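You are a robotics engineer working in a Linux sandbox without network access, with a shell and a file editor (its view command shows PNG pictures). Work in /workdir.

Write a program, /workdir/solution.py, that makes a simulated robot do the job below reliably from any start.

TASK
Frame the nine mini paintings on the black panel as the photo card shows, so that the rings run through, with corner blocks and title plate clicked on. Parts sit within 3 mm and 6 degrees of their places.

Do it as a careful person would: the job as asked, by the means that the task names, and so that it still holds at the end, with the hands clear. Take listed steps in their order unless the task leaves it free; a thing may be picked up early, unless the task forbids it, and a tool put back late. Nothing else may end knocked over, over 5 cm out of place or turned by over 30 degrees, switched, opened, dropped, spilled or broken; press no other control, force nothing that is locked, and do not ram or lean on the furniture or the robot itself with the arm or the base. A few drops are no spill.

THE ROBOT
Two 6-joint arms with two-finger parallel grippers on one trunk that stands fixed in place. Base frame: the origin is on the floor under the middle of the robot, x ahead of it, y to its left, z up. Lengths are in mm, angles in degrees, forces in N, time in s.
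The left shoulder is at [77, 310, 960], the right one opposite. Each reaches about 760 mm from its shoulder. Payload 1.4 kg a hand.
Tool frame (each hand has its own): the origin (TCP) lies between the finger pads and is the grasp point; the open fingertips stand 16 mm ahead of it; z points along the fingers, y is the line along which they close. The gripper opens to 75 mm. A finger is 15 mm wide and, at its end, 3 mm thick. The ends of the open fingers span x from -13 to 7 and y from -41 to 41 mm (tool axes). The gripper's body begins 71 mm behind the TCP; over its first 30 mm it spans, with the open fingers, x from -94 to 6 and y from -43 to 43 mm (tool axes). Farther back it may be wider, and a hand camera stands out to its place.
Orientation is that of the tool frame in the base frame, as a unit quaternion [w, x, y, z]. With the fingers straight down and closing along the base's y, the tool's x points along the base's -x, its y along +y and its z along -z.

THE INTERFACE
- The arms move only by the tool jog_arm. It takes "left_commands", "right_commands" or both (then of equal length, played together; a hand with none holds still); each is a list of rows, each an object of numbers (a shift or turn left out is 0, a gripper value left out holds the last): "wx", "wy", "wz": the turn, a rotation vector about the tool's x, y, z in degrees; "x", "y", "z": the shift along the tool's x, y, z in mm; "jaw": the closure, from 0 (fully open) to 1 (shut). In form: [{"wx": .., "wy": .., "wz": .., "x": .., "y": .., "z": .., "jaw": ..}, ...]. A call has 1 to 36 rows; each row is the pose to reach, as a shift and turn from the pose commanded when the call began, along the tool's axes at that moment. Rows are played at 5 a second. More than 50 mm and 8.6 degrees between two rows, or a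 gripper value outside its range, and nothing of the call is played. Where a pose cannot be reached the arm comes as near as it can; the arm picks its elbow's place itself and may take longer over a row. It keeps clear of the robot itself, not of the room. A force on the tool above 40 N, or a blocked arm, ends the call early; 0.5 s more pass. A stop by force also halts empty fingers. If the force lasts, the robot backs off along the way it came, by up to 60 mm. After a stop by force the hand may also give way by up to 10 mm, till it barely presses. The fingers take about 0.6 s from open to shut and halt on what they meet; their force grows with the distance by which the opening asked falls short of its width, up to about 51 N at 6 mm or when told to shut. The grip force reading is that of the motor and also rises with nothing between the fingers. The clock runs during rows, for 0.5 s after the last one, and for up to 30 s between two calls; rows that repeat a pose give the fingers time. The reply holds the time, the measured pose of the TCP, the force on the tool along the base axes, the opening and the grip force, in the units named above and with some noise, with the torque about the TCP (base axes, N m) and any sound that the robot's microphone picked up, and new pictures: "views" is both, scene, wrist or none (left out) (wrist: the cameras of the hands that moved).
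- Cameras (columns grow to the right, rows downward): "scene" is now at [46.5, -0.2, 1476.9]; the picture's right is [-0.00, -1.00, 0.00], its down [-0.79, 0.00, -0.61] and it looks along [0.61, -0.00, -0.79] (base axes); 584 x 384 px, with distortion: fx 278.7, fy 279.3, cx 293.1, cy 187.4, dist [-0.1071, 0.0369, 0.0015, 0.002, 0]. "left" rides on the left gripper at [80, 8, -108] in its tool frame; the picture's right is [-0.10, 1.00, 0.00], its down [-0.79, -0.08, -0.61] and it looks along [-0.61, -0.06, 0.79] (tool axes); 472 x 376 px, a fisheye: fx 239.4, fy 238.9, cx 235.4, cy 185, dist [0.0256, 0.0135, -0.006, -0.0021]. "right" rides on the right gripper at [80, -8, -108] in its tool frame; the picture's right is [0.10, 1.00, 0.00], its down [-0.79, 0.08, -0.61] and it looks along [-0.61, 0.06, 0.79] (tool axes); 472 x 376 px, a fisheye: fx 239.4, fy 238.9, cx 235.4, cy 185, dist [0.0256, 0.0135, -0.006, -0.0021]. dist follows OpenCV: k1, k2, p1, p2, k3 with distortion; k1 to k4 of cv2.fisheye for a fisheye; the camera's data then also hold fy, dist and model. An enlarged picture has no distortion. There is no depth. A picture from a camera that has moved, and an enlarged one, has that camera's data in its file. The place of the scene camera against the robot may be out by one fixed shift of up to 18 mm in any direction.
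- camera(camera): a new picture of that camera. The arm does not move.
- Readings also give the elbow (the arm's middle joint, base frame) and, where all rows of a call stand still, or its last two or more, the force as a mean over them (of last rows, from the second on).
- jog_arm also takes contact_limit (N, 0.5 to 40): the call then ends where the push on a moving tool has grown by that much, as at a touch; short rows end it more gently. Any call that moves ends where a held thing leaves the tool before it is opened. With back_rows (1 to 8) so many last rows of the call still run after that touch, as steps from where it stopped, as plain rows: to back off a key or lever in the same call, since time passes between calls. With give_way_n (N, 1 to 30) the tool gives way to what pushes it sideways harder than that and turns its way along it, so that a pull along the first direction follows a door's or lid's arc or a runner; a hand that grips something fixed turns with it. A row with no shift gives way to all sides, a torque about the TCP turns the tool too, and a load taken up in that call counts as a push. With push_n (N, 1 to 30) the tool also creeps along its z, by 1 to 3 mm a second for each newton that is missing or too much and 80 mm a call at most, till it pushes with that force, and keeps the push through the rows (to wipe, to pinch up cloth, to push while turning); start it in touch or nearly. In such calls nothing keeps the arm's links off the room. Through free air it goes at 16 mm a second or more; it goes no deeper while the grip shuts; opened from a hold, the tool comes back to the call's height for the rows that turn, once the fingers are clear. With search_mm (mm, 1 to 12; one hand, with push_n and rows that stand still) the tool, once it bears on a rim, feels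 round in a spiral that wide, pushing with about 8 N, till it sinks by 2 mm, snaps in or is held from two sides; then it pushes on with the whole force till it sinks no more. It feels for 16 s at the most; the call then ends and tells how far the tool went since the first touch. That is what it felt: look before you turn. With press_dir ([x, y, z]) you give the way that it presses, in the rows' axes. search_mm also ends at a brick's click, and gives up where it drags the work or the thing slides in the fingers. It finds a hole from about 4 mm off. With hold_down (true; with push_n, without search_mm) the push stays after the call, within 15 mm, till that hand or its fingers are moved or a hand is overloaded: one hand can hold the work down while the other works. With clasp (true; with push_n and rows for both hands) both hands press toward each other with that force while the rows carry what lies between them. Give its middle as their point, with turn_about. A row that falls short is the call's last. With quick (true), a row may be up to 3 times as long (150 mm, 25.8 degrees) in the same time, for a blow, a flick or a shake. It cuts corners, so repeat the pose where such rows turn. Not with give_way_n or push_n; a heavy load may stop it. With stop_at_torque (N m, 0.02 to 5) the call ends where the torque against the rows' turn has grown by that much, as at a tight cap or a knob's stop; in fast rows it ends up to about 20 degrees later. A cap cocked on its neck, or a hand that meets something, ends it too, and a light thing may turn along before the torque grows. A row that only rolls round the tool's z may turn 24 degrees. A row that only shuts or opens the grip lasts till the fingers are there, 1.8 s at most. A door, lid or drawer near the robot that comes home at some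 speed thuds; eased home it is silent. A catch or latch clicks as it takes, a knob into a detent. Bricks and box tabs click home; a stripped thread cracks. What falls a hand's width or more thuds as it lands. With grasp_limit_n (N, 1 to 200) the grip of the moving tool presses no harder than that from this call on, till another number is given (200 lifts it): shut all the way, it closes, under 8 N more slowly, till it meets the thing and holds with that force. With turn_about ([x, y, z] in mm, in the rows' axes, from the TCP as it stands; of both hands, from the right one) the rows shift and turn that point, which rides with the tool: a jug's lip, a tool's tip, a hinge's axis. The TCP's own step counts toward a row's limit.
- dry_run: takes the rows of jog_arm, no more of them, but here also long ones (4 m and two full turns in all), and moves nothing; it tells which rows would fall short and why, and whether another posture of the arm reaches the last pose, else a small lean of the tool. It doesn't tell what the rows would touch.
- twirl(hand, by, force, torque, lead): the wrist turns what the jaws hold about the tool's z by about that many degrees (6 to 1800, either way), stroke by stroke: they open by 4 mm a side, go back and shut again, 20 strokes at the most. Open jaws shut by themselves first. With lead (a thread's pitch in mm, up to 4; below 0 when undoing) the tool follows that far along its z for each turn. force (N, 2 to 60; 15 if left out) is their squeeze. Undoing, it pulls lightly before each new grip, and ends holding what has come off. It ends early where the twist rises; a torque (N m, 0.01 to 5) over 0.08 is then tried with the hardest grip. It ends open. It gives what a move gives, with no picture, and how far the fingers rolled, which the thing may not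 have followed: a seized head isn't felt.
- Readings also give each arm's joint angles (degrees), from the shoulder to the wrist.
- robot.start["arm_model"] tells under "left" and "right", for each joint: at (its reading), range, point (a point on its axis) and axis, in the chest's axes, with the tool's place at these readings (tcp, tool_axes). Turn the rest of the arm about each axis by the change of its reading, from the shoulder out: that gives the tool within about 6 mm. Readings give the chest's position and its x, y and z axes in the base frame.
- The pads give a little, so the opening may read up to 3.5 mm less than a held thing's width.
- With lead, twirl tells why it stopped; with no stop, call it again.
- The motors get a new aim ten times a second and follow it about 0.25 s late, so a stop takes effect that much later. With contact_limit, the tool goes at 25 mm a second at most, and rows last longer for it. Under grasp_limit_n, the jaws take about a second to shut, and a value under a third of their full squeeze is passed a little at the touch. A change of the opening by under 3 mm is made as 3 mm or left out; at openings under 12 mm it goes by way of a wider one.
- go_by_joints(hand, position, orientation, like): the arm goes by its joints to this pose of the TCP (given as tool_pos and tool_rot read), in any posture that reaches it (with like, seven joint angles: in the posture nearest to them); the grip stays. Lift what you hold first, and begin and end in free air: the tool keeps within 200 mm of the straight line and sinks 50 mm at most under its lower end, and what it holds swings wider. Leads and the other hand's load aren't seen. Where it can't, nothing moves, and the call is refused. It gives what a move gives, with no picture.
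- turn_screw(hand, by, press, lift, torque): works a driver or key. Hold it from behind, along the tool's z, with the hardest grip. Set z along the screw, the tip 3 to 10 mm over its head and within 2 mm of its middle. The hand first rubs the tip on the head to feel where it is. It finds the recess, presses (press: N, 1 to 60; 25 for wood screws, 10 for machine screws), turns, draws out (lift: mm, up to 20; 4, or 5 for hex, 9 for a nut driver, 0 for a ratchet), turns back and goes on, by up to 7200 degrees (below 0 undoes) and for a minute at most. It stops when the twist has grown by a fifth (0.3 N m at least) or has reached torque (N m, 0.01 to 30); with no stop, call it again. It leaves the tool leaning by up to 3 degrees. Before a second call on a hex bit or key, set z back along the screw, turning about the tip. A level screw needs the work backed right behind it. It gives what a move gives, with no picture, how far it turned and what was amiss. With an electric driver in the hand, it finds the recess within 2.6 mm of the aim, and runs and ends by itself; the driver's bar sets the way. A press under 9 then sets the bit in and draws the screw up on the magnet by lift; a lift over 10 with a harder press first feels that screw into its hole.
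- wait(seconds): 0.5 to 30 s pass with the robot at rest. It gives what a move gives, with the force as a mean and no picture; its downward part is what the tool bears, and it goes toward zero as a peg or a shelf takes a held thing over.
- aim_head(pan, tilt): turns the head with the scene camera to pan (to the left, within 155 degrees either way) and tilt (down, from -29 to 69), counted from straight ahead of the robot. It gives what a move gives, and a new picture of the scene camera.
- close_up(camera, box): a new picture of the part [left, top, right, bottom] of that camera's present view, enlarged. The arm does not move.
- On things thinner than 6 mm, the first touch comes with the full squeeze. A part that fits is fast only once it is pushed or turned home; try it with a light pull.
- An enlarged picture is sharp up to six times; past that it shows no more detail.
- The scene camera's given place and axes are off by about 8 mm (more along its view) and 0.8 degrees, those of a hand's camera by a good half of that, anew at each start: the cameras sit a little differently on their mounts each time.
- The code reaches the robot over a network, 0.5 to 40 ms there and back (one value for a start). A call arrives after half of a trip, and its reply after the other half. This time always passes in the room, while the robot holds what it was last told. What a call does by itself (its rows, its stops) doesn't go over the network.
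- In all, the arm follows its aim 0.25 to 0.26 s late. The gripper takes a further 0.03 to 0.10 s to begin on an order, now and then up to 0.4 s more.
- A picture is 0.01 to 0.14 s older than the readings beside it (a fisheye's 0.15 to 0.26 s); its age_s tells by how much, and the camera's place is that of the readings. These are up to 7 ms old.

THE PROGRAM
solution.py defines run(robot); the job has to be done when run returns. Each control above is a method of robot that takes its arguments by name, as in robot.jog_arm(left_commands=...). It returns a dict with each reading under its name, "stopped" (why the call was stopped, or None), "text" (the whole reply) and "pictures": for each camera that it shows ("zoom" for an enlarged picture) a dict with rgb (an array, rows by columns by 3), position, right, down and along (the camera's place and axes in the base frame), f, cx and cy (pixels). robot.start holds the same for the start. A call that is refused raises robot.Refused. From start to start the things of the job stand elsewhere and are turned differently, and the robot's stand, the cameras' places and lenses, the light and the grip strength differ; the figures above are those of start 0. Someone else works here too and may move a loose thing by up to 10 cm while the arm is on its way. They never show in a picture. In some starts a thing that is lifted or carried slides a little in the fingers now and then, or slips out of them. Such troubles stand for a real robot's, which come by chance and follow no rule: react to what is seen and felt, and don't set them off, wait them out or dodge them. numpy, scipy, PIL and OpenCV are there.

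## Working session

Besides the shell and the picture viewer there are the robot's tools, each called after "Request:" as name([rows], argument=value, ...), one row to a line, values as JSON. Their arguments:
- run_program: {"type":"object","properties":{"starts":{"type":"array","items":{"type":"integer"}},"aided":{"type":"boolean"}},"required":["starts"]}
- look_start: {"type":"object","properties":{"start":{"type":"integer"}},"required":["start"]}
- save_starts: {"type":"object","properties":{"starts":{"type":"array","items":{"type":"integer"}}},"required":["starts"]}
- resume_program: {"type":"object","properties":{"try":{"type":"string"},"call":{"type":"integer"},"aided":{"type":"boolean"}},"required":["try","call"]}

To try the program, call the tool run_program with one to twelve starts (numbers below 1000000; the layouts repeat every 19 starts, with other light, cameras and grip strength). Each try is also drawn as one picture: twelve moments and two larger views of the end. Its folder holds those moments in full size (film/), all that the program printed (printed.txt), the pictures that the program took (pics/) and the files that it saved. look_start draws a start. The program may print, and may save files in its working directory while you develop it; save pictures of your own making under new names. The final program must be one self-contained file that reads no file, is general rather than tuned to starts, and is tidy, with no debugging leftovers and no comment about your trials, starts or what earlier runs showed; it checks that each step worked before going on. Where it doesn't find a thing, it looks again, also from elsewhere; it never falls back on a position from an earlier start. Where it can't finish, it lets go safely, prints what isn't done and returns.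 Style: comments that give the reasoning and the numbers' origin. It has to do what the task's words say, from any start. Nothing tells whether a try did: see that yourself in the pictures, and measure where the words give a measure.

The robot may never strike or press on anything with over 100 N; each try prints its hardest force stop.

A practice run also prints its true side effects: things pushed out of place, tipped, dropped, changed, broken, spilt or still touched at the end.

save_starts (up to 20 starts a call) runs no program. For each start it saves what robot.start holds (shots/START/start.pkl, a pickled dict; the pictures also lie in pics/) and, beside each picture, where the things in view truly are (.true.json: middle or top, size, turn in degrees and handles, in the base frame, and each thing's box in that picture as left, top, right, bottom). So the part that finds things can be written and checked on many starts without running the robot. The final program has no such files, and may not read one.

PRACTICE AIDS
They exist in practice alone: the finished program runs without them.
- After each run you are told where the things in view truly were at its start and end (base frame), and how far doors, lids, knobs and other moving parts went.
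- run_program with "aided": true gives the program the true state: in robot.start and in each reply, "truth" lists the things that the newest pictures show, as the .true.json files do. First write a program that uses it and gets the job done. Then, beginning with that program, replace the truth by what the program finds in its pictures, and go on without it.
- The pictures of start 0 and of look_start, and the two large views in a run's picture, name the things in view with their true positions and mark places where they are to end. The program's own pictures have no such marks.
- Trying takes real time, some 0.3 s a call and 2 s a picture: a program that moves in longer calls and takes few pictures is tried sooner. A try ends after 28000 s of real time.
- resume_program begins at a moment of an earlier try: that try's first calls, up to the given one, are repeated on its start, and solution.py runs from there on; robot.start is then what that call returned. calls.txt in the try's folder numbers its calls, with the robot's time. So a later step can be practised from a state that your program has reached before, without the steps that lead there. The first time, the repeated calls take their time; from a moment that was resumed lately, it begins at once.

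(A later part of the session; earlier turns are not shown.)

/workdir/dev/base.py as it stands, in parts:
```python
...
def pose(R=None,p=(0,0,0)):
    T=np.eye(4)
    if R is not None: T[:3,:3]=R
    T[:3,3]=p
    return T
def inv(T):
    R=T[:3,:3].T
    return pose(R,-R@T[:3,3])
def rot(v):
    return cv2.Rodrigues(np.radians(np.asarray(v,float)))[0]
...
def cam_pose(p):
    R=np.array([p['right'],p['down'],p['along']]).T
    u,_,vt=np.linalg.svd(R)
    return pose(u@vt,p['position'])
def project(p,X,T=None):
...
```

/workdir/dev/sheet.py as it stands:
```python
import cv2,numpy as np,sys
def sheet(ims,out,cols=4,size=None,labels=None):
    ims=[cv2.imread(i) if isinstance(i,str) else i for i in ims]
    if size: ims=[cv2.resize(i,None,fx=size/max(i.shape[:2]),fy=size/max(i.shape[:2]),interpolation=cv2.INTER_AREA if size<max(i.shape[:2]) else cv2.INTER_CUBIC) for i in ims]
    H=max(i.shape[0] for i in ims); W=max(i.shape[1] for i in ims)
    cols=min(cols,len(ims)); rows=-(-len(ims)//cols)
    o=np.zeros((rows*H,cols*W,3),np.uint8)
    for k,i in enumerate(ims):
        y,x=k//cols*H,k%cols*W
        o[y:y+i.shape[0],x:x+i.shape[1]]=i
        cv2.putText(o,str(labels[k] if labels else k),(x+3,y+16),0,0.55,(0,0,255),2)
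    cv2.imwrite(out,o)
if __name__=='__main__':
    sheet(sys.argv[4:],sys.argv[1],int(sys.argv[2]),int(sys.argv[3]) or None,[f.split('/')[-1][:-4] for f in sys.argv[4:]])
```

View /workdir/view/a.png

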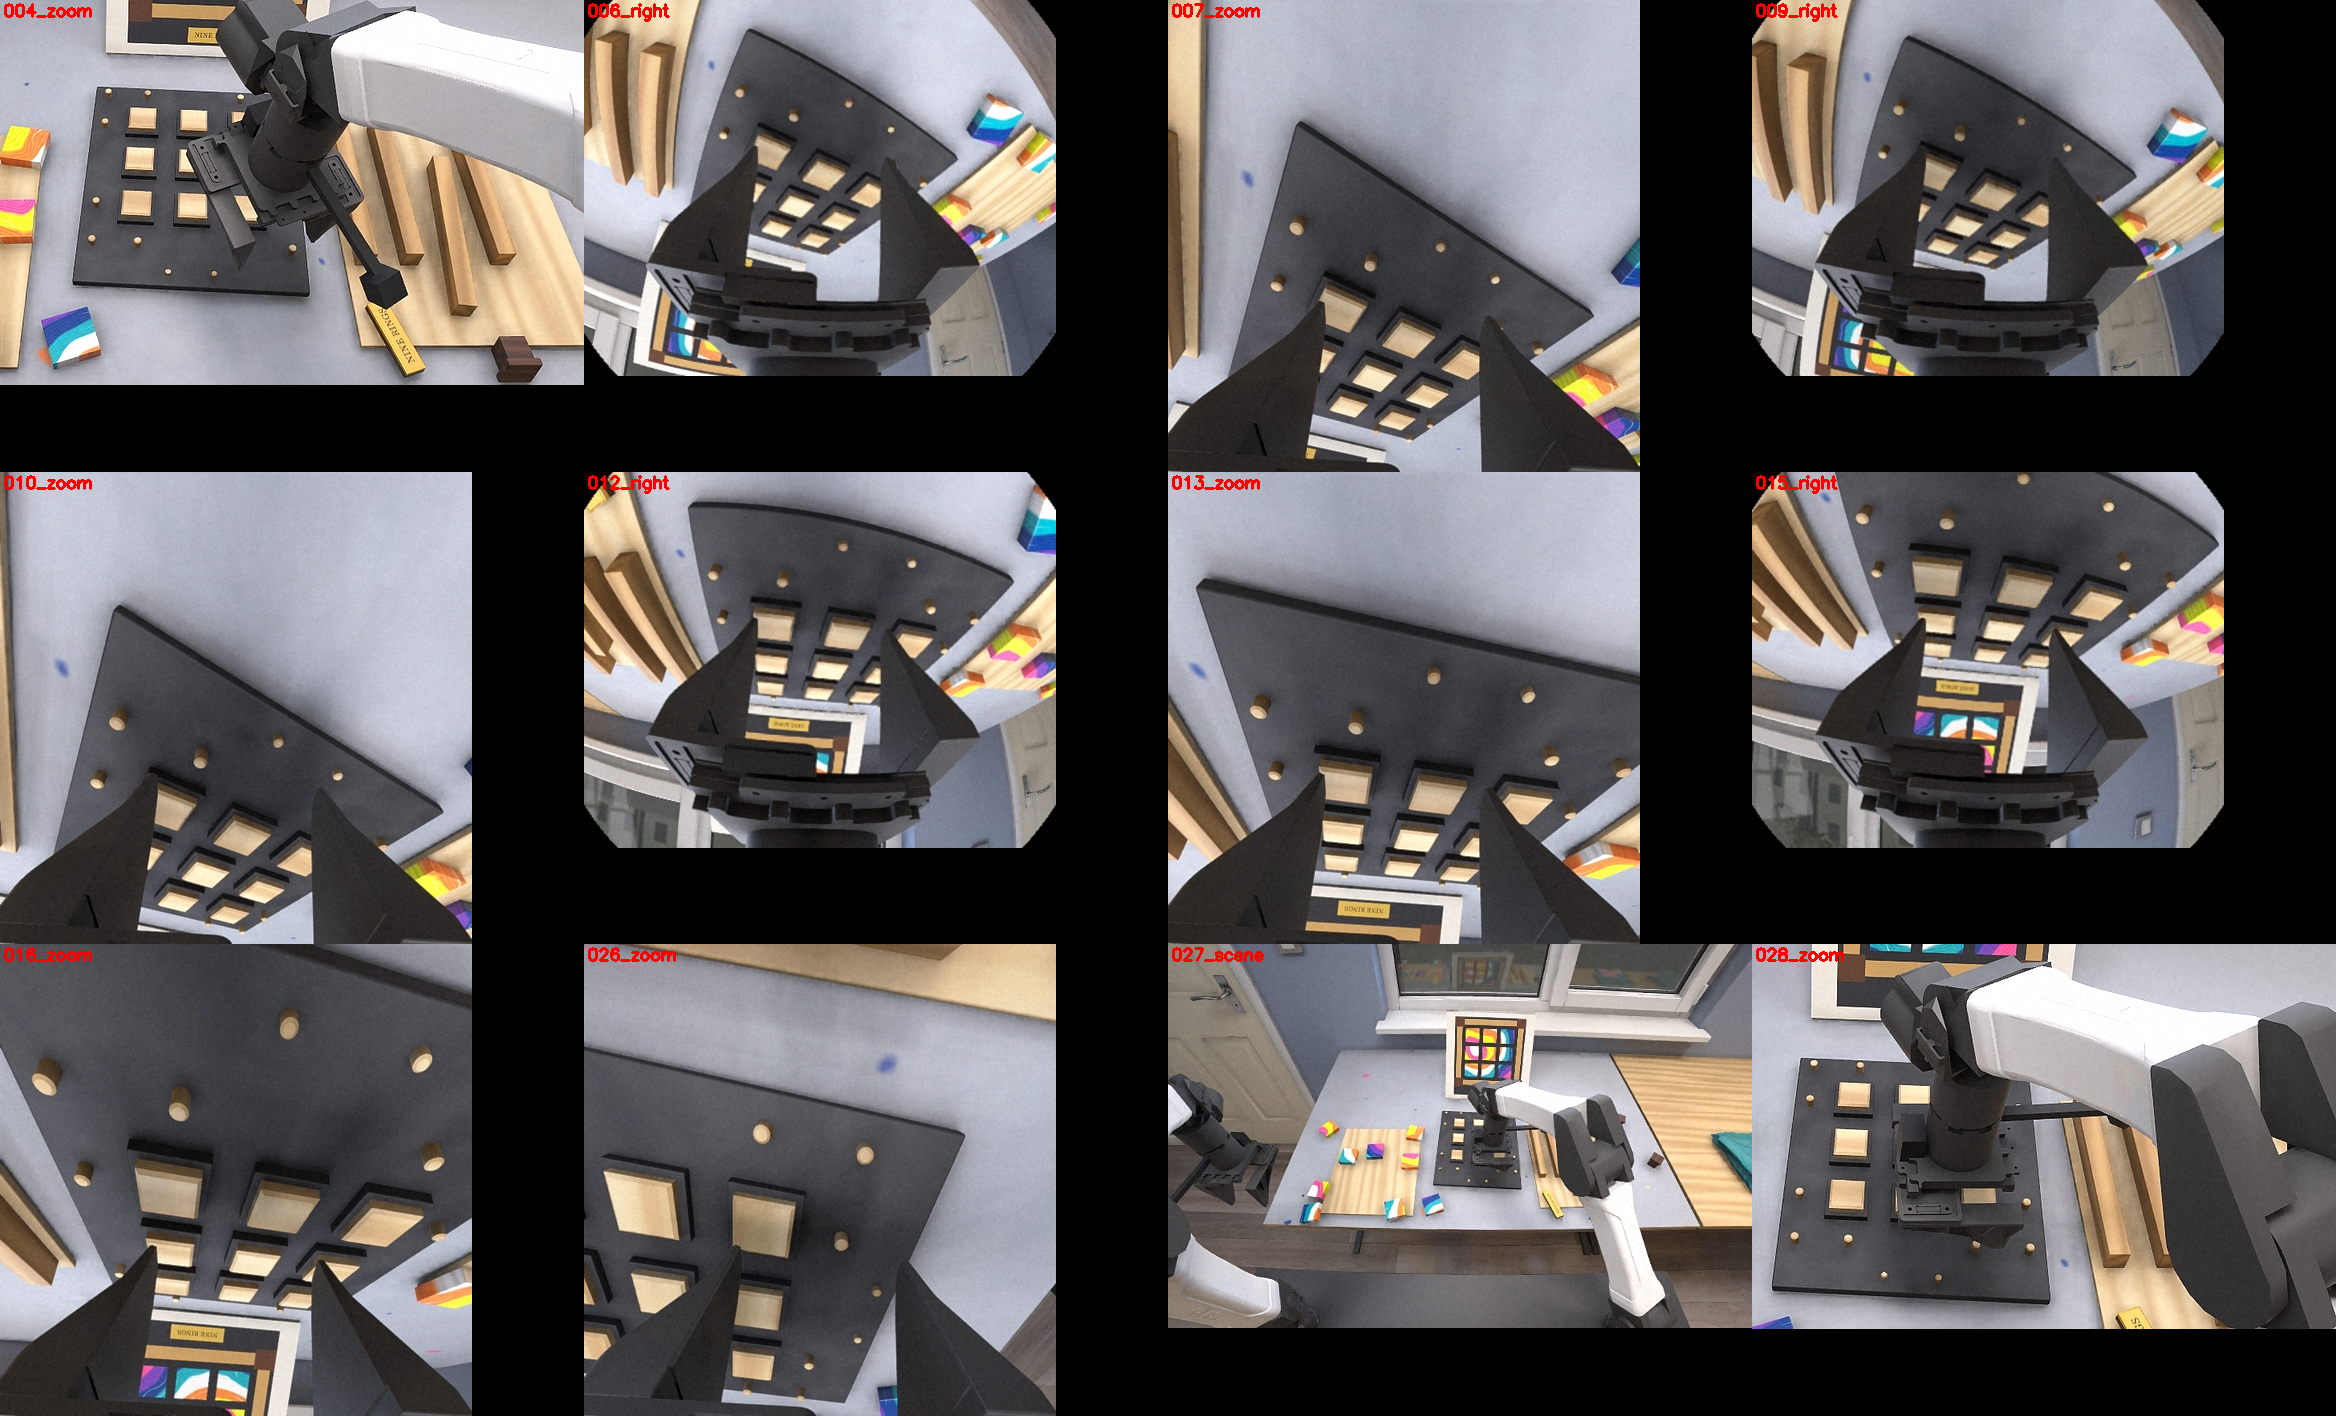

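```bash
cd /workdir; cat > dev/m1.py <<'EOF'
import sys; sys.path.insert(0,'/workdir/dev')
from base import *
import json
def load(f):
    p=json.load(open(f+'.json')); p['rgb']=cv2.imread(f+'.png')[:,:,::-1].copy(); return p
p=load('runs/003_start0/pics/001_zoom')
im=p['rgb'].astype(float)
m=((im[:,:,0]>190)&(im[:,:,0]-im[:,:,2]>25)).astype(np.uint8)
n,l,st,c=cv2.connectedComponentsWithStats(m)
T=cam_pose(p)
def back(u,z):
    d=T[:3,:3]@np.array([(u[0]-p['cx'])/p['f'],(u[1]-p['cy'])/p['f'],1]); return T[:3,3]+d*(z-T[2,3])/d[2]
P=pose(rot([0,0,-93]),[564,-52,740])
for i in range(1,n):
    if 15<st[i,4]<3000 and 100<c[i,0]<480:
        X=back(c[i],768 if st[i,4]>500 else 760); print(st[i,4],(inv(P)@np.r_[X,1])[:3].round(1))
for u in [(139,29),(449,43),(478,359),(100,340)]: print((inv(P)@np.r_[back(u,750),1])[:3].round(1))
cv2.imwrite('view/a.png',np.hstack([cv2.resize(cv2.imread('runs/004_start0/pics/016_zoom.png')[20:320,0:330],None,fx=2.5,fy=2.5,interpolation=cv2.INTER_CUBIC),cv2.resize(cv2.imread('runs/003_start0/pics/002_zoom.png')[40:360,140:440],(703,750),interpolation=cv2.INTER_CUBIC)]))
EOF
python3 dev/m1.py
```

```text
53 [-108.3  118.    20. ]
48 [-57.3 118.   20. ]
53 [ 62.4 116.7  20. ]
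51 [113.1 116.3  20. ]
1324 [-61.   68.3  28. ]
1317 [ 2.7 67.8 28. ]
1337 [66.3 67.2 28. ]
58 [-108.4   68.1   20. ]
60 [113.3  66.3  20. ]
1503 [-61.    5.1  28. ]
1550 [ 2.8  4.8 28. ]
1512 [66.4  4.4 28. ]
1725 [-60.9 -57.9  28. ]
1728 [  2.8 -58.4  28. ]
1759 [ 66.6 -58.6  28. ]
71 [-108.5  -50.8   20. ]
76 [114.1 -52.1  20. ]
79 [-108.6 -101.5   20. ]
86 [ -57.3 -101.8   20. ]
85 [  63.2 -102.5   20. ]
85 [ 114.2 -102.6   20. ]
51 [ -22.2 -138.7   20. ]
45 [  27.9 -138.8   20. ]
[-124.5  134.1   10. ]
[130.3 131.6  10. ]
[ 130.5 -151.4   10. ]
[-124.7 -150.3   10. ]
```

View /workdir/view/a.png

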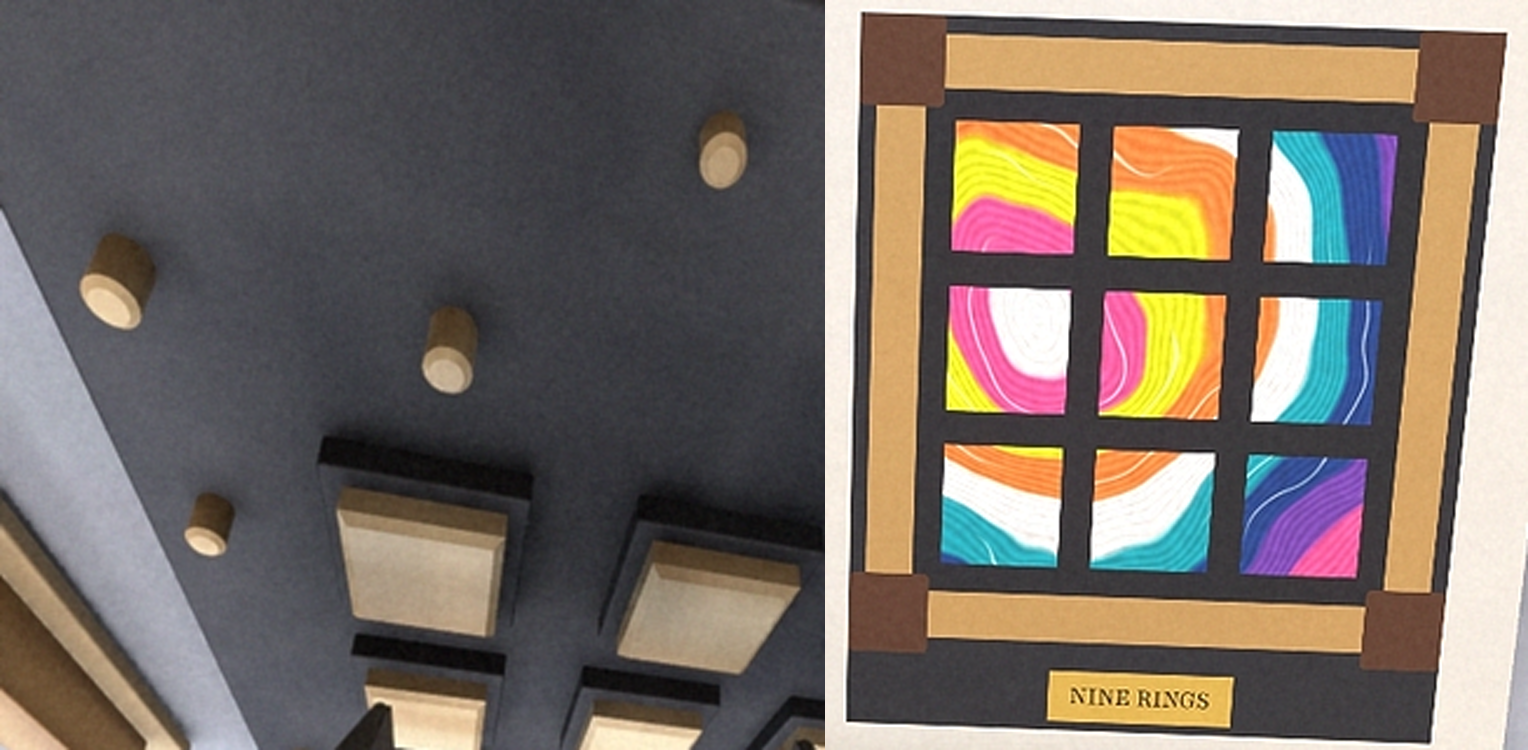

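```bash
cd /workdir; mkdir -p src; cat > src/10_geometry.py <<'EOF'
import itertools
import math

import cv2
import numpy as np
from scipy.spatial.transform import Rotation

# ----------------------------------------------------------------------------
# Rigid motions. Poses are 4 x 4 matrices, lengths mm, angles degrees.
# ----------------------------------------------------------------------------

X_AXIS, Y_AXIS, Z_AXIS = np.eye(3)


def pose(rotation=None, position=(0, 0, 0)):
    result = np.eye(4)
    if rotation is not None:
        result[:3, :3] = rotation
    result[:3, 3] = position
    return result


def inverse(frame):
    back = frame[:3, :3].T
    return pose(back, -back @ frame[:3, 3])


def rotation(vector):
    return cv2.Rodrigues(np.radians(np.asarray(vector, float)))[0]


def rotation_vector(matrix):
    return np.degrees(Rotation.from_matrix(matrix[:3, :3]).as_rotvec())


def shift(x=0.0, y=0.0, z=0.0):
    return pose(None, (x, y, z))


def turn(x=0.0, y=0.0, z=0.0):
    return pose(rotation((x, y, z)))


def turn_about(vector, pivot):
    matrix = rotation(vector)
    return pose(matrix, pivot - matrix @ pivot)


def transform(frame, points):
    return np.asarray(points, float) @ frame[:3, :3].T + frame[:3, 3]


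def length(vector):
    return float(np.linalg.norm(vector))


def unit(vectors):
    return vectors / np.maximum(np.linalg.norm(vectors, axis=-1, keepdims=True), 1e-9)


def angle_between(a, b):
    return math.degrees(math.acos(np.clip(unit(a) @ unit(b), -1, 1)))


def turn_onto(a, b):
    """Rotation vector of the shortest turn from direction a to direction b."""
    return unit(np.cross(a, b)) * angle_between(a, b)


def apart(a, b):
    """Distance and angle between two poses."""
    cosine = (np.trace(a[:3, :3].T @ b[:3, :3]) - 1) / 2
    return length(a[:3, 3] - b[:3, 3]), math.degrees(math.acos(np.clip(cosine, -1, 1)))


def blend(a, b, share):
    vector = rotation_vector(a[:3, :3].T @ b[:3, :3])
    return pose(a[:3, :3] @ rotation(share * vector), a[:3, 3] + share * (b[:3, 3] - a[:3, 3]))


def heading(direction):
    return math.degrees(math.atan2(direction[1], direction[0]))


# ----------------------------------------------------------------------------
# Shapes: unions of convex solids. One model serves to find a thing's edges in
# a picture, to tell what hides what, and to keep the hands clear of things.
# ----------------------------------------------------------------------------

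def rectangle(x, y, z, centre=(0, 0)):
    return np.array([[centre[0] + sx * x / 2, centre[1] + sy * y / 2, z]
                     for sx, sy in ((-1, -1), (1, -1), (1, 1), (-1, 1))])


def circle(diameter, z, centre=(0, 0), corners=12):
    angles = np.arange(corners) * 2 * np.pi / corners
    # The polygon is drawn to the circle's area, so that it is not seen smaller.
    radius = diameter / 2 / math.sqrt(np.sinc(2 / corners))
    return np.column_stack([centre[0] + radius * np.cos(angles),
                            centre[1] + radius * np.sin(angles), np.full(corners, z)])


class Solid:
    """A convex solid through a stack of like polygons, grown by `rounding`."""

    def __init__(self, rings, rounding=0.0, creases=0.5, weight=1.0):
        self.corners = np.vstack(rings)
        self.rounding, self.creases, self.weight = rounding, creases, weight
        n, top = len(rings[0]), len(rings) - 1
        faces = [list(range(n)), list(range(top * n, top * n + n))]
        faces += [[k * n + i, k * n + (i + 1) % n, (k + 1) * n + (i + 1) % n, (k + 1) * n + i]
                  for k in range(top) for i in range(n)]
        self.middle = self.corners.mean(axis=0)
        self.radius = np.linalg.norm(self.corners - self.middle, axis=1).max() + rounding
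        planes, sides = [], {}
        for index, face in enumerate(faces):
            points = self.corners[face]
            normal = unit(np.cross(points, np.roll(points, -1, axis=0)).sum(axis=0))
            if normal @ (points[0] - self.middle) < 0:
                normal = -normal
            planes.append([*normal, (points @ normal).max() + rounding])
            for a, b in zip(face, face[1:] + face[:1]):
                sides.setdefault((min(a, b), max(a, b)), []).append(index)
        self.planes = np.array(planes)
        self.edges = np.array([[*ends, *both] for ends, both in sides.items()])

    def distance(self, points):
        """Lower bound of the distance to the solid; below zero inside it."""
        return (points @ self.planes[:, :3].T - self.planes[:, 3]).max(axis=1)

    def crossed(self, eye, points, margin):
        """Which lines of sight from the eye to the points run through the solid."""
        ahead = (points - eye) @ self.planes[:, :3].T
        room = self.planes[:, 3] + margin - self.planes[:, :3] @ eye
        share = room / np.where(np.abs(ahead) < 1e-9, 1e-9, ahead)
        enter = np.where(ahead <= -1e-9, share, 0).max(axis=1)
        leave = np.where(ahead > -1e-9, share, 1).min(axis=1)
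        return enter < leave


def block(x, y, bottom, top, centre=(0, 0), rounding=0.0, **style):
    x, y = x - 2 * rounding, y - 2 * rounding
    return Solid([rectangle(x, y, bottom + rounding, centre), rectangle(x, y, top - rounding, centre)],
                 rounding, **style)


class Shape:
    def __init__(self, *solids):
        self.solids = solids
        self.corners = np.vstack([s.corners for s in solids])
        self.middles = np.array([s.middle for s in solids])
        self.radii = np.array([s.radius for s in solids])
        self.ends = np.vstack([s.corners[s.edges[:, :2]] for s in solids])
        self.sides = np.vstack([s.planes[s.edges[:, 2:]] for s in solids])
        self.style = np.vstack([np.tile([s.rounding, s.creases, s.weight], (len(s.edges), 1))
                                for s in solids])

    def distance(self, points, beyond=30.0):
        """Distance of each point to the shape, cut off at `beyond`."""
        result = np.full(len(points), beyond)
        low, high = points.min(axis=0), points.max(axis=0)
        gaps = np.linalg.norm(self.middles - np.clip(self.middles, low, high), axis=1) - self.radii
        for index in np.flatnonzero(gaps < beyond):
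            result = np.minimum(result, self.solids[index].distance(points))
        return result

    def hides(self, eye, points, margin):
        result = np.zeros(len(points), bool)
        rays, offsets = unit(points - eye), self.middles - eye
        miss = (offsets ** 2).sum(axis=1) - np.maximum(rays @ offsets.T, 0) ** 2
        near = miss < (self.radii + 2 * abs(margin)) ** 2
        for index in np.flatnonzero(near.any(axis=0)):
            some = np.flatnonzero(near[:, index])
            result[some] |= self.solids[index].crossed(eye, points[some], margin)
        return result

    def edges_seen(self, eye, spacing):
        """Points on the edges that face the eye, `spacing` radians apart.

        Gives the points, the edges' directions, their weights, whether they
        belong to a solid's outline, and the direction out of that solid.
        """
        middles = self.ends.mean(axis=1)
        sight = unit(eye - middles)
        facing = np.einsum('ijk,ik->ij', self.sides[:, :, :3], sight)
        outline = (facing > 0).sum(axis=1) == 1
        # A crease is only told from the outline while both of its faces are some
        # way from edge-on, and only shows where they meet at a good angle.
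        bend = (self.sides[:, 0, :3] * self.sides[:, 1, :3]).sum(axis=1)
        crease = (facing > 0.12).all(axis=1) & (bend < 0.6) & (self.style[:, 1] > 0)
        keep = np.flatnonzero(outline | crease)
        spans = self.ends[keep, 1] - self.ends[keep, 0]
        seen = (np.linalg.norm(np.cross(spans, sight[keep]), axis=1)
                / np.linalg.norm(eye - middles[keep], axis=1))
        counts = np.clip(np.round(seen / spacing), seen > spacing / 5, 80).astype(int)
        which = np.repeat(np.arange(len(keep)), counts)
        shares = (np.arange(len(which)) - np.repeat(np.cumsum(counts) - counts, counts) + 0.5) / counts[which]
        edge = keep[which]
        points = self.ends[edge, 0] + shares[:, None] * spans[which]
        along = unit(spans[which])
        between = unit(self.sides[edge, :, :3].sum(axis=1))
        across = unit(np.cross(along, eye - points))
        across *= np.sign((across * between).sum(axis=1, keepdims=True) + 1e-9)
        rim = outline[edge]
        points += self.style[edge, :1] * np.where(rim[:, None], across, between)
        weights = self.style[edge, 2] * np.where(rim, 1, self.style[edge, 1])
        return points, along, weights, rim, across


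EOF
cat > src/20_vision.py <<'EOF'
# ----------------------------------------------------------------------------
# Pictures, and fitting a shape's edges to them.
# ----------------------------------------------------------------------------

def given_pose(picture):
    """The camera pose that comes with a picture."""
    u, _, vt = np.linalg.svd(np.array([picture['right'], picture['down'], picture['along']]).T)
    return pose(u @ vt, picture['position'])


def sample(image, pixels):
    flat = pixels.reshape(-1, 2).astype(np.float32)
    rows = -(-len(flat) // 1024)
    padded = np.zeros((rows * 1024, 2), np.float32)
    padded[:len(flat)] = flat
    values = cv2.remap(image, padded.reshape(rows, 1024, 2), None, cv2.INTER_LINEAR,
                       borderMode=cv2.BORDER_REPLICATE)
    return values.reshape(rows * 1024, -1)[:len(flat)].reshape(*pixels.shape[:-1], -1)


class View:
    """A picture, its lens, the camera's pose, and the robot's own parts in it."""

    def __init__(self, picture, camera, screens=()):
        self.image = picture['rgb'].astype(np.float32)
        self.height, self.width = self.image.shape[:2]
        self.f = picture['f']
        self.focal = np.array([picture['f'], picture.get('fy', picture['f'])])
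        self.centre = np.array([picture['cx'], picture['cy']]) + PIXEL_ORIGIN
        self.lens, self.dist = picture.get('model'), picture.get('dist')
        self.camera = camera
        self.screens = list(screens)  # (shape, pose in the camera's frame, margin)
        self.slopes = {}

    def project(self, points):
        local = transform(inverse(self.camera), points)
        flat = local[..., :2] / np.maximum(local[..., 2:], 1e-3)
        square = np.minimum((flat ** 2).sum(axis=-1, keepdims=True), 1e6)
        if self.lens == 'fisheye':
            radius = np.sqrt(square) + 1e-9
            angle = np.minimum(np.arctan(radius), 1.35)
            flat = flat / radius * angle * np.polyval([*self.dist[3::-1], 1], angle ** 2)
        elif self.lens:
            flat = flat * (1 + self.dist[0] * square + self.dist[1] * square ** 2)
        return flat * self.focal + self.centre

    def rays(self, pixels):
        """Lines of sight through pixels of a picture without distortion."""
        flat = (np.asarray(pixels, float) - self.centre) / self.focal
        return np.concatenate([flat, np.ones_like(flat[..., :1])], axis=-1) @ self.camera[:3, :3].T

    def on_level(self, pixels, z):
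        rays, eye = self.rays(pixels), self.camera[:3, 3]
        return eye + rays * (z - eye[2]) / np.minimum(rays[..., 2:], -1e-3)

    def inside(self, pixels, border=3):
        result = ((pixels >= border) & (pixels <= (self.width - 1 - border, self.height - 1 - border))).all(axis=-1)
        if self.lens == 'fisheye':  # its corners are dark beyond about one radian
            result &= np.linalg.norm((pixels - self.centre) / self.focal, axis=-1) < 1.0
        return result

    def hidden(self, points, others=()):
        """Which points lie behind the robot's parts or the (shape, pose) pairs in `others`."""
        eye = self.camera[:3, 3]
        screens = [(s, self.camera @ p, m) for s, p, m in self.screens] + [(s, p, 0.0) for s, p in others]
        result = np.zeros(len(points), bool)
        if len(points):
            # Stopping short keeps a point from being hidden by what it rests on.
            short = points + 1.5 * unit(eye - points)
            for shape, frame, margin in screens:
                back = inverse(frame)
                result |= shape.hides(transform(back, eye), transform(back, short), margin)
        return result

    def slope(self, blur):
        """Colour gradients, scaled so that a step of one grey level gives one."""
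        if blur not in self.slopes:
            smooth = cv2.GaussianBlur(self.image, (0, 0), blur)
            scale = math.sqrt(2 * np.pi * (blur ** 2 + 1)) / 8
            self.slopes[blur] = [cv2.Sobel(smooth, -1, dx, 1 - dx, scale=scale) for dx in (1, 0)]
        return self.slopes[blur]


PIXEL_ORIGIN = 0.0


class Edges:
    """The points on a shape's edges that one view should show."""

    def __init__(self, view, shape, frame, others, spacing=6.0, border=3):
        eye = transform(inverse(frame), view.camera[:3, 3])
        points, along, weights, rim, out = shape.edges_seen(eye, spacing / view.f)
        world = transform(frame, points)
        keep = view.inside(view.project(world), border)
        keep &= (world - view.camera[:3, 3]) @ view.camera[:3, 2] > 10
        keep[keep] = ~view.hidden(world[keep], others)
        if len(shape.solids) > 1 and keep.any():
            keep[keep] = ~shape.hides(eye, points[keep] + 0.3 * out[keep] + 0.6 * unit(eye - points[keep]), 0.0)
        self.view, self.points, self.weights, self.rim = view, world[keep], weights[keep], rim[keep]
        self.pixels = view.project(self.points)
        self.tangents = unit(view.project(self.points + 0.1 * along[keep] @ frame[:3, :3].T) - self.pixels)
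        self.normals = self.tangents[:, ::-1] * (1, -1)
        outward = view.project(self.points + 0.1 * out[keep] @ frame[:3, :3].T) - self.pixels
        self.normals *= np.sign((self.normals * outward).sum(axis=1, keepdims=True) + 1e-12)

    def steps(self, reach):
        """Colour steps across the edges: their offsets in pixels and their clearness, 0 to 1."""
        offsets = np.arange(-reach - 2, reach + 3)
        line = self.pixels[:, None] + offsets[None, :, None] * self.normals[:, None]
        strips = np.stack([line + k * self.tangents[:, None] for k in (-2, -1, 0, 1, 2)])
        colours = sample(self.view.image, strips).mean(axis=0)
        change = np.linalg.norm(colours[:, 2:] - colours[:, :-2], axis=2)
        before, here, after = change[:, :-2], change[:, 1:-1], change[:, 2:]
        peak = (here > before) & (here >= after) & self.view.inside(line[:, 2:-2], 1)
        fine = 0.5 * (before - after) / np.minimum(before - 2 * here + after, -1e-6)
        # The grain gives steps of about 6 levels. Sharpening puts a weak echo two
        # pixels beside each strong step; it is no edge.
        echo = here < 0.4 * cv2.dilate(here, np.ones((1, 7), np.uint8))
        clear = here ** 2 / (here ** 2 + 14.0 ** 2)
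        return offsets[2:-2] + np.clip(fine, -0.5, 0.5), np.where(peak & ~echo, clear, 0)

    def jacobian(self, pivot):
        """Pixels across each edge for a shift (mm) and a turn about the pivot (degrees)."""
        by_shift = np.column_stack([((self.view.project(self.points + 0.05 * axis) - self.pixels)
                                     * self.normals).sum(axis=1) / 0.05 for axis in np.eye(3)])
        return np.hstack([by_shift, np.radians(np.cross(self.points - pivot, by_shift))])


class Fit:
    """A fitted pose, the share of its edges that was found, and how sure it is."""

    def __init__(self, frame, support=0.0, count=0, covariance=None):
        self.pose, self.support, self.count = frame, support, count
        self.covariance = np.eye(6) * 1e4 if covariance is None else covariance


def refine(shape, frame, views, spread, others=(), reaches=(10, 5, 3, 3), pivot=None, prior=None):
    """Moves a shape until its edges lie on the pictures' edges.

    `spread` holds how far the prior pose may be off: three shifts and three
    turns about the pivot, along the base axes.
    """
    prior = frame if prior is None else prior
    anchor = transform(inverse(prior), prior[:3, 3] if pivot is None else pivot)
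    stiffness = np.diag(1 / np.asarray(spread, float) ** 2)
    result = Fit(frame)
    for reach in reaches:
        seen = [e for e in (Edges(v, shape, frame, others) for v in views) if len(e.points)]
        if sum(len(e.points) for e in seen) < 8:
            return Fit(frame)
        centre = transform(frame, anchor)
        jacobian = np.vstack([e.jacobian(centre) for e in seen])
        weights = np.concatenate([e.weights for e in seen])
        offsets, clear = (np.vstack(part) for part in zip(*(e.steps(reach) for e in seen)))
        drift = np.r_[centre - transform(prior, anchor), rotation_vector(frame[:3, :3] @ prior[:3, :3].T)]
        step, rows = np.zeros(6), np.arange(len(weights))
        for width in np.geomspace(reach / 1.5, max(0.8, reach / 5), 7):
            misses = offsets - (jacobian @ step)[:, None]
            votes = clear * np.exp(-0.5 * (misses / width) ** 2)
            best = votes.argmax(axis=1)
            # Neighbouring points err together, so each counts as 1.5 px of error.
            trust = weights * votes[rows, best] / max(1.5, width) ** 2
            normal = jacobian.T @ (jacobian * trust[:, None]) + stiffness
            step += np.linalg.solve(normal, jacobian.T @ (trust * misses[rows, best]) - stiffness @ (drift + step))
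        frame = shift(*step[:3]) @ turn_about(step[3:], centre) @ frame
        found = (clear * np.exp(-0.5 * ((offsets - (jacobian @ step)[:, None]) / 1.2) ** 2)).max(axis=1)
        result = Fit(frame, float(weights @ found / weights.sum()), len(weights), np.linalg.inv(normal))
    return result


def edge_scores(view, pixels, normals, weights, blur):
    """Mean clearness of the edges across the normals, for each row of pixels."""
    across, down = (sample(s, pixels) for s in view.slope(blur))
    nx, ny = normals[..., :1], normals[..., 1:]
    right = ((across * nx + down * ny) ** 2).sum(axis=-1)
    wrong = ((across * ny - down * nx) ** 2).sum(axis=-1)
    clear = right / (right + 3 * wrong + 25.0 ** 2) * view.inside(pixels, 1)
    return clear @ weights / weights.sum()


def slide_guesses(shape, frame, view, others, angle, count=3, rolls=(0,), scales=(1,)):
    """Poses that lay the shape on edges when it is slid over the picture by up to `angle`."""
    edges = Edges(view, shape, frame, others, spacing=9.0, border=0)
    if len(edges.points) < 8:
        return [frame]
    some = slice(None, None, 1 + len(edges.points) // 160)
    points, normals, weights = edges.points[some], edges.normals[some], edges.weights[some]
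    eye, middle = view.camera[:3, 3], points.mean(axis=0)
    ray = unit(middle - eye)
    first = unit(np.cross(ray, view.camera[:3, 1]))
    second = np.cross(ray, first)
    stride = max(angle / 10, math.degrees(2.5 / view.f))
    blur = round(min(5.0, max(1.5, 0.6 * math.radians(stride) * view.f)))
    ticks = np.arange(-math.ceil(angle / stride), math.ceil(angle / stride) + 1) * stride
    grid = np.array([(a, b) for a in ticks for b in ticks if math.hypot(a, b) <= angle + stride / 2])
    swings = Rotation.from_rotvec(np.radians(grid @ [first, second])).as_matrix()
    found = []
    for roll, scale in itertools.product(rolls, scales):
        change = shift(*(middle - eye) * (scale - 1)) @ turn_about(ray * roll, eye)
        moved = np.einsum('nij,pj->npi', swings, transform(change, points) - eye) + eye
        scores = edge_scores(view, view.project(moved), normals, weights, blur)
        found += [(scores[i], grid[i], pose(swings[i], eye - swings[i] @ eye) @ change)
                  for i in np.argsort(-scores)[:25]]
    chosen = []
    for _, place, change in sorted(found, key=lambda item: -item[0]):
        if len(chosen) < count and all(length(place - other) > 1.5 * stride for other, _ in chosen):
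            chosen.append((place, change))
    return [change @ frame for _, change in chosen]


EOF
cat > dev/lib.py <<'EOF'
import glob,pickle,json,sys,time
for _f in sorted(glob.glob('/workdir/src/*.py')):
    exec(compile(open(_f).read(),_f,'exec'))
from sheet import sheet
np.set_printoptions(suppress=True,linewidth=170,precision=2)
def draw(view,items,others=(),scale=1.0):
    im=cv2.resize(view.image[:,:,::-1].astype(np.uint8),None,fx=scale,fy=scale,interpolation=cv2.INTER_CUBIC)
    for shape,frame in items:
        e=Edges(view,shape,frame,[o for o in others if o[1] is not frame],spacing=5)
        for p,r in zip(e.pixels,e.rim):
            cv2.circle(im,tuple(int(v) for v in np.round(((p+0.5)*scale-0.5)*16)),14,(0,255,0) if r else (255,0,255),-1,cv2.LINE_AA,4)
    return im
def tool_of(r,h):
    q=r[h+'_tool_rot']
    return pose(Rotation.from_quat([q[1],q[2],q[3],q[0]]).as_matrix(),r[h+'_tool_pos'])
EOF
cat > dev/m2.py <<'EOF'
from lib import *
def mkpanel(p):
    S=[block(256,288,-p['t'],0,(0,-16))]
    for i in(-1,0,1):
        for j in(-1,0,1):
            c=(i*p['pitch'],j*p['pitch'])
            S.append(block(p['pw'],p['pw'],0,p['ph'],c))
            S.append(Solid([rectangle(p['b0'],p['b0'],p['ph'],c),rectangle(p['b1'],p['b1'],p['bh'],c)],creases=0.0))
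    def peg(c,d,h): return Solid([circle(d,0,c),circle(d,h-1.2,c),circle(d-2.4,h,c)],creases=0)
    for a in(-1,1):
        for b in(-1,1):
            S+=[peg((a*p['c'],b*p['c']),p['d'],p['h']),peg((a*p['r'],b*p['c']),p['d'],p['h']),peg((a*p['c'],b*p['r']),p['d'],p['h'])]
        S.append(peg((a*p['tx'],p['ty']),p['td'],p['th']))
    return Shape(*S)
P0=dict(t=10,pitch=64,pw=46,ph=10,b0=38,b1=33,bh=18,c=111,r=60,d=8,h=11,tx=25,ty=-145,td=6,th=6)
if __name__=='__main__':
    L=pickle.load(open('/workdir/runs/004_start0/log.pkl','rb'))['log']
    panel=mkpanel(P0)
    F=shift(564,-52,750)@turn(z=-93)@shift(0,16,0)
    fing=Shape(*[Solid([rectangle(22,6,17,(-3,s*39)),rectangle(90,40,-71,(-40,s*55))]) for s in(-1,1)],block(110,170,-140,-68,(-45,0)))
    ims=[];out=[]
    for e in L:
        if e['tag'] not in('z','s'): continue
        p=e['reply']['pictures']['zoom']; C=given_pose(p); T=tool_of(e['read'],'right')
        v=View(p,C,[(fing,inverse(C)@T,2.0)])
        t=time.time()
        G=slide_guesses(panel,F,v,(),7,rolls=(-2,0,2))
        fits=[refine(panel,g,[v],[30]*3+[10]*3,pivot=C[:3,3]) for g in G]
        f=max(fits,key=lambda f:f.support)
        Ct=F@inverse(f.pose)@C; Tt=Ct@inverse(C)@T
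        print(e['tag'],round(v.f),[round(x.support,2) for x in fits],f.count,'tool',T[:3,3],'err',Tt[:3,3]-T[:3,3],rotation_vector(Tt[:3,:3]@T[:3,:3].T),round(time.time()-t,2))
        if e['tag']=='z': ims.append(draw(v,[(panel,f.pose)]))
        out.append((p,T,f.pose,e['tag'],e['read']['right_joint angles']))
    pickle.dump(out,open('/workdir/dev/m2.pkl','wb'))
    sheet(ims[1:7],'/workdir/view/a.png',3)
EOF
cd dev; python3 m2.py
```

```text
z 294 [0.55, 0.55, 0.55] 597 tool [438. -99. 850.] err [ 3.16  5.43 -0.97] [ 1.12 -1.5   2.58] 0.12
z 294 [0.56, 0.51, 0.42] 576 tool [439.4 -99.3 820.2] err [ 4.34  4.28 -1.26] [ 1.48 -1.26  2.61] 0.1
z 294 [0.58, 0.58, 0.46] 634 tool [459.2 -79.7 818.9] err [ 4.39 -0.41 -0.83] [ 0.79 -1.26  2.45] 0.11
z 294 [0.46, 0.3, 0.33] 685 tool [497.5 -77.6 821.1] err [3.14 1.04 1.86] [ 0.21 -1.24  2.87] 0.11
z 294 [0.43, 0.36, 0.33] 680 tool [ 539.9 -120.1  819.4] err [2.25 0.74 6.96] [-0.75 -0.68  2.62] 0.11
z 294 [0.48, 0.35, 0.43] 635 tool [ 499.5 -119.2  820.4] err [ 5.18  3.48 -3.73] [ 1.9  -0.75  1.75] 0.1
z 294 [0.42, 0.48, 0.38] 551 tool [ 478.6 -119.9  817.6] err [-0.42  8.85 -2.69] [ 1.13 -2.41  2.2 ] 0.1
z 294 [0.45, 0.47, 0.44] 526 tool [ 479.2 -119.3  818.8] err [ 0.72  7.69 -3.56] [2.73 0.83 1.56] 0.09
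z 294 [0.59, 0.58, 0.56] 471 tool [ 438.8 -100.1  818.7] err [ 2.73 -2.45 -3.75] [ 1.09 -0.19  2.36] 0.09
z 294 [0.51, 0.55, 0.55] 600 tool [ 439.7 -101.3  848.2] err [ 3.5   2.71 -2.29] [ 1.02 -1.6   2.32] 0.1
s 294 [0.55, 0.55, 0.55] 610 tool [ 441.2 -100.4  850. ] err [ 4.    2.79 -1.69] [ 1.18 -1.95  2.34] 0.1
s 294 [0.55, 0.55, 0.54] 610 tool [ 441.2 -100.4  850. ] err [ 4.42  2.7  -1.88] [ 1.22 -1.72  2.34] 0.1
s 294 [0.55, 0.55, 0.39] 613 tool [ 442.4 -100.6  849.5] err [ 4.19  3.54 -0.66] [ 1.21 -1.77  2.43] 0.1
s 294 [0.54, 0.54, 0.5] 616 tool [ 443.9 -100.5  850.3] err [ 4.21  3.41 -1.73] [ 1.25 -1.58  2.47] 0.1
s 294 [0.56, 0.47, 0.56] 624 tool [446.3 -99.3 850.2] err [ 4.09  3.53 -1.88] [ 1.24 -1.59  2.51] 0.1
s 294 [0.55, 0.55, 0.55] 624 tool [448.2 -99.4 849.9] err [ 3.6   4.46 -2.03] [ 1.22 -1.4   2.56] 0.11
s 294 [0.55, 0.55, 0.38] 625 tool [447.2 -99.6 849.5] err [ 5.15  4.32 -1.75] [ 1.32 -1.49  2.55] 0.11
s 294 [0.55, 0.54, 0.47] 617 tool [ 445.5 -100.   848.1] err [ 4.76  3.54 -2.37] [ 1.28 -1.22  2.51] 0.1
s 294 [0.55, 0.55, 0.4] 616 tool [ 445.1 -100.3  848.3] err [ 4.5   3.66 -2.33] [ 1.28 -1.32  2.52] 0.1
s 294 [0.55, 0.54, 0.55] 612 tool [ 443.7 -100.6  848.7] err [ 3.78  3.94 -1.68] [ 1.02 -1.64  2.46] 0.1
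s 294 [0.55, 0.55, 0.55] 611 tool [ 441.7 -100.4  848.6] err [ 4.67  3.32 -1.12] [ 1.13 -1.55  2.37] 0.1
s 294 [0.55, 0.55, 0.56] 602 tool [ 439.3 -100.   849.1] err [ 4.2   3.27 -2.03] [ 1.08 -1.7   2.34] 0.11
s 294 [0.56, 0.56, 0.46] 591 tool [ 434.7 -100.4  848. ] err [ 4.75  2.35 -2.34] [ 1.25 -1.61  2.39] 0.1
s 294 [0.55, 0.54, 0.39] 604 tool [ 440.4 -100.   849.7] err [ 3.1   4.31 -1.56] [ 1.2  -1.65  2.57] 0.1
s 294 [0.55, 0.55, 0.55] 604 tool [439.7 -99.2 849.3] err [ 4.29  3.71 -1.25] [ 1.28 -1.72  2.5 ] 0.1
s 294 [0.55, 0.55, 0.55] 605 tool [439.8 -98.1 850. ] err [ 4.65  2.85 -1.67] [ 1.3  -1.47  2.42] 0.1
s 294 [0.56, 0.56, 0.56] 603 tool [439.  -97.2 850. ] err [ 4.77  2.94 -1.42] [ 1.2  -1.52  2.36] 0.1
s 294 [0.56, 0.55, 0.56] 607 tool [439.7 -96.3 849.7] err [ 4.49  2.76 -1.22] [ 1.1  -1.49  2.34] 0.1
s 294 [0.56, 0.56, 0.56] 607 tool [440.3 -93.9 849.4] err [ 4.78  1.67 -1.99] [ 1.41 -1.43  2.42] 0.09
s 294 [0.56, 0.56, 0.56] 603 tool [439.8 -91.8 850.1] err [ 4.76  2.47 -1.7 ] [ 1.24 -1.34  2.36] 0.09
s 294 [0.55, 0.55, 0.39] 603 tool [440.2 -92.8 849.9] err [ 4.45  4.12 -1.16] [ 1.08 -1.36  2.44] 0.1
s 294 [0.56, 0.56, 0.4] 599 tool [439.3 -93.6 849. ] err [ 4.13  3.89 -2.04] [ 1.27 -1.38  2.52] 0.1
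s 294 [0.56, 0.56, 0.52] 594 tool [438.8 -94.8 848.3] err [ 3.33  5.53 -1.46] [ 1.05 -1.38  2.56] 0.09
s 294 [0.56, 0.56, 0.56] 597 tool [439.2 -94.5 848.8] err [ 3.39  5.19 -1.61] [ 1.12 -1.36  2.58] 0.09
s 294 [0.55, 0.39, 0.55] 597 tool [438.7 -96.9 848.4] err [ 3.3   5.3  -1.66] [ 1.08 -1.48  2.59] 0.09
s 294 [0.55, 0.55, 0.55] 599 tool [439.1 -99.8 848.6] err [ 2.99  5.62 -1.2 ] [ 1.07 -1.47  2.59] 0.1
s 294 [0.55, 0.55, 0.55] 601 tool [ 438.4 -104.3  849.2] err [ 3.61  5.14 -1.76] [ 1.13 -1.68  2.62] 0.1
s 294 [0.55, 0.55, 0.55] 608 tool [ 439.7 -101.1  849.9] err [ 4.01  2.87 -1.07] [ 1.18 -1.76  2.36] 0.1
s 294 [0.55, 0.4, 0.55] 610 tool [ 439.9 -101.3  850.2] err [ 4.08  3.39 -1.57] [ 1.13 -1.79  2.37] 0.1
s 294 [0.55, 0.55, 0.55] 613 tool [ 440.5 -100.2  851.7] err [ 4.88  2.59 -2.25] [ 1.24 -1.47  2.38] 0.09
s 294 [0.55, 0.53, 0.55] 612 tool [ 440.5 -100.5  852.5] err [ 4.11  3.3  -1.59] [ 1.06 -1.68  2.36] 0.1
s 294 [0.55, 0.55, 0.55] 614 tool [ 440.9 -100.8  853.5] err [ 4.18  3.46 -1.72] [ 1.14 -1.61  2.43] 0.1
s 294 [0.56, 0.51, 0.55] 612 tool [ 440.2 -100.7  854. ] err [ 4.22  3.3  -2.05] [ 1.09 -1.45  2.39] 0.1
s 294 [0.55, 0.55, 0.53] 611 tool [ 440.3 -100.9  855.6] err [ 3.95  3.64 -1.84] [ 1.13 -1.54  2.42] 0.1
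s 294 [0.56, 0.55, 0.55] 611 tool [ 440.3 -100.9  855.7] err [ 4.23  3.54 -1.92] [ 1.18 -1.42  2.43] 0.09
s 294 [0.55, 0.55, 0.55] 614 tool [ 440.  -100.2  855.5] err [ 4.39  3.71 -1.44] [ 1.02 -1.57  2.35] 0.1
s 294 [0.55, 0.55, 0.55] 612 tool [ 440.  -100.   855.4] err [ 4.27  3.47 -1.63] [ 1.04 -1.49  2.36] 0.1
s 294 [0.55, 0.55, 0.56] 613 tool [439.9 -99.6 854.4] err [ 4.25  3.74 -0.72] [ 1.03 -1.58  2.36] 0.1
s 294 [0.55, 0.55, 0.4] 608 tool [439.5 -99.8 852.1] err [ 4.32  3.35 -1.27] [ 1.15 -1.6   2.4 ] 0.1
s 294 [0.55, 0.55, 0.55] 604 tool [439.2 -99.7 850.1] err [ 4.55  3.27 -1.01] [ 1.2  -1.44  2.4 ] 0.09
s 294 [0.55, 0.55, 0.39] 600 tool [ 439.1 -100.2  847. ] err [ 4.27  3.83 -1.05] [ 1.08 -1.57  2.38] 0.09
s 294 [0.55, 0.55, 0.51] 600 tool [439.1 -99.6 849.1] err [ 4.63  2.67 -2.74] [ 1.32 -1.45  2.38] 0.09
```

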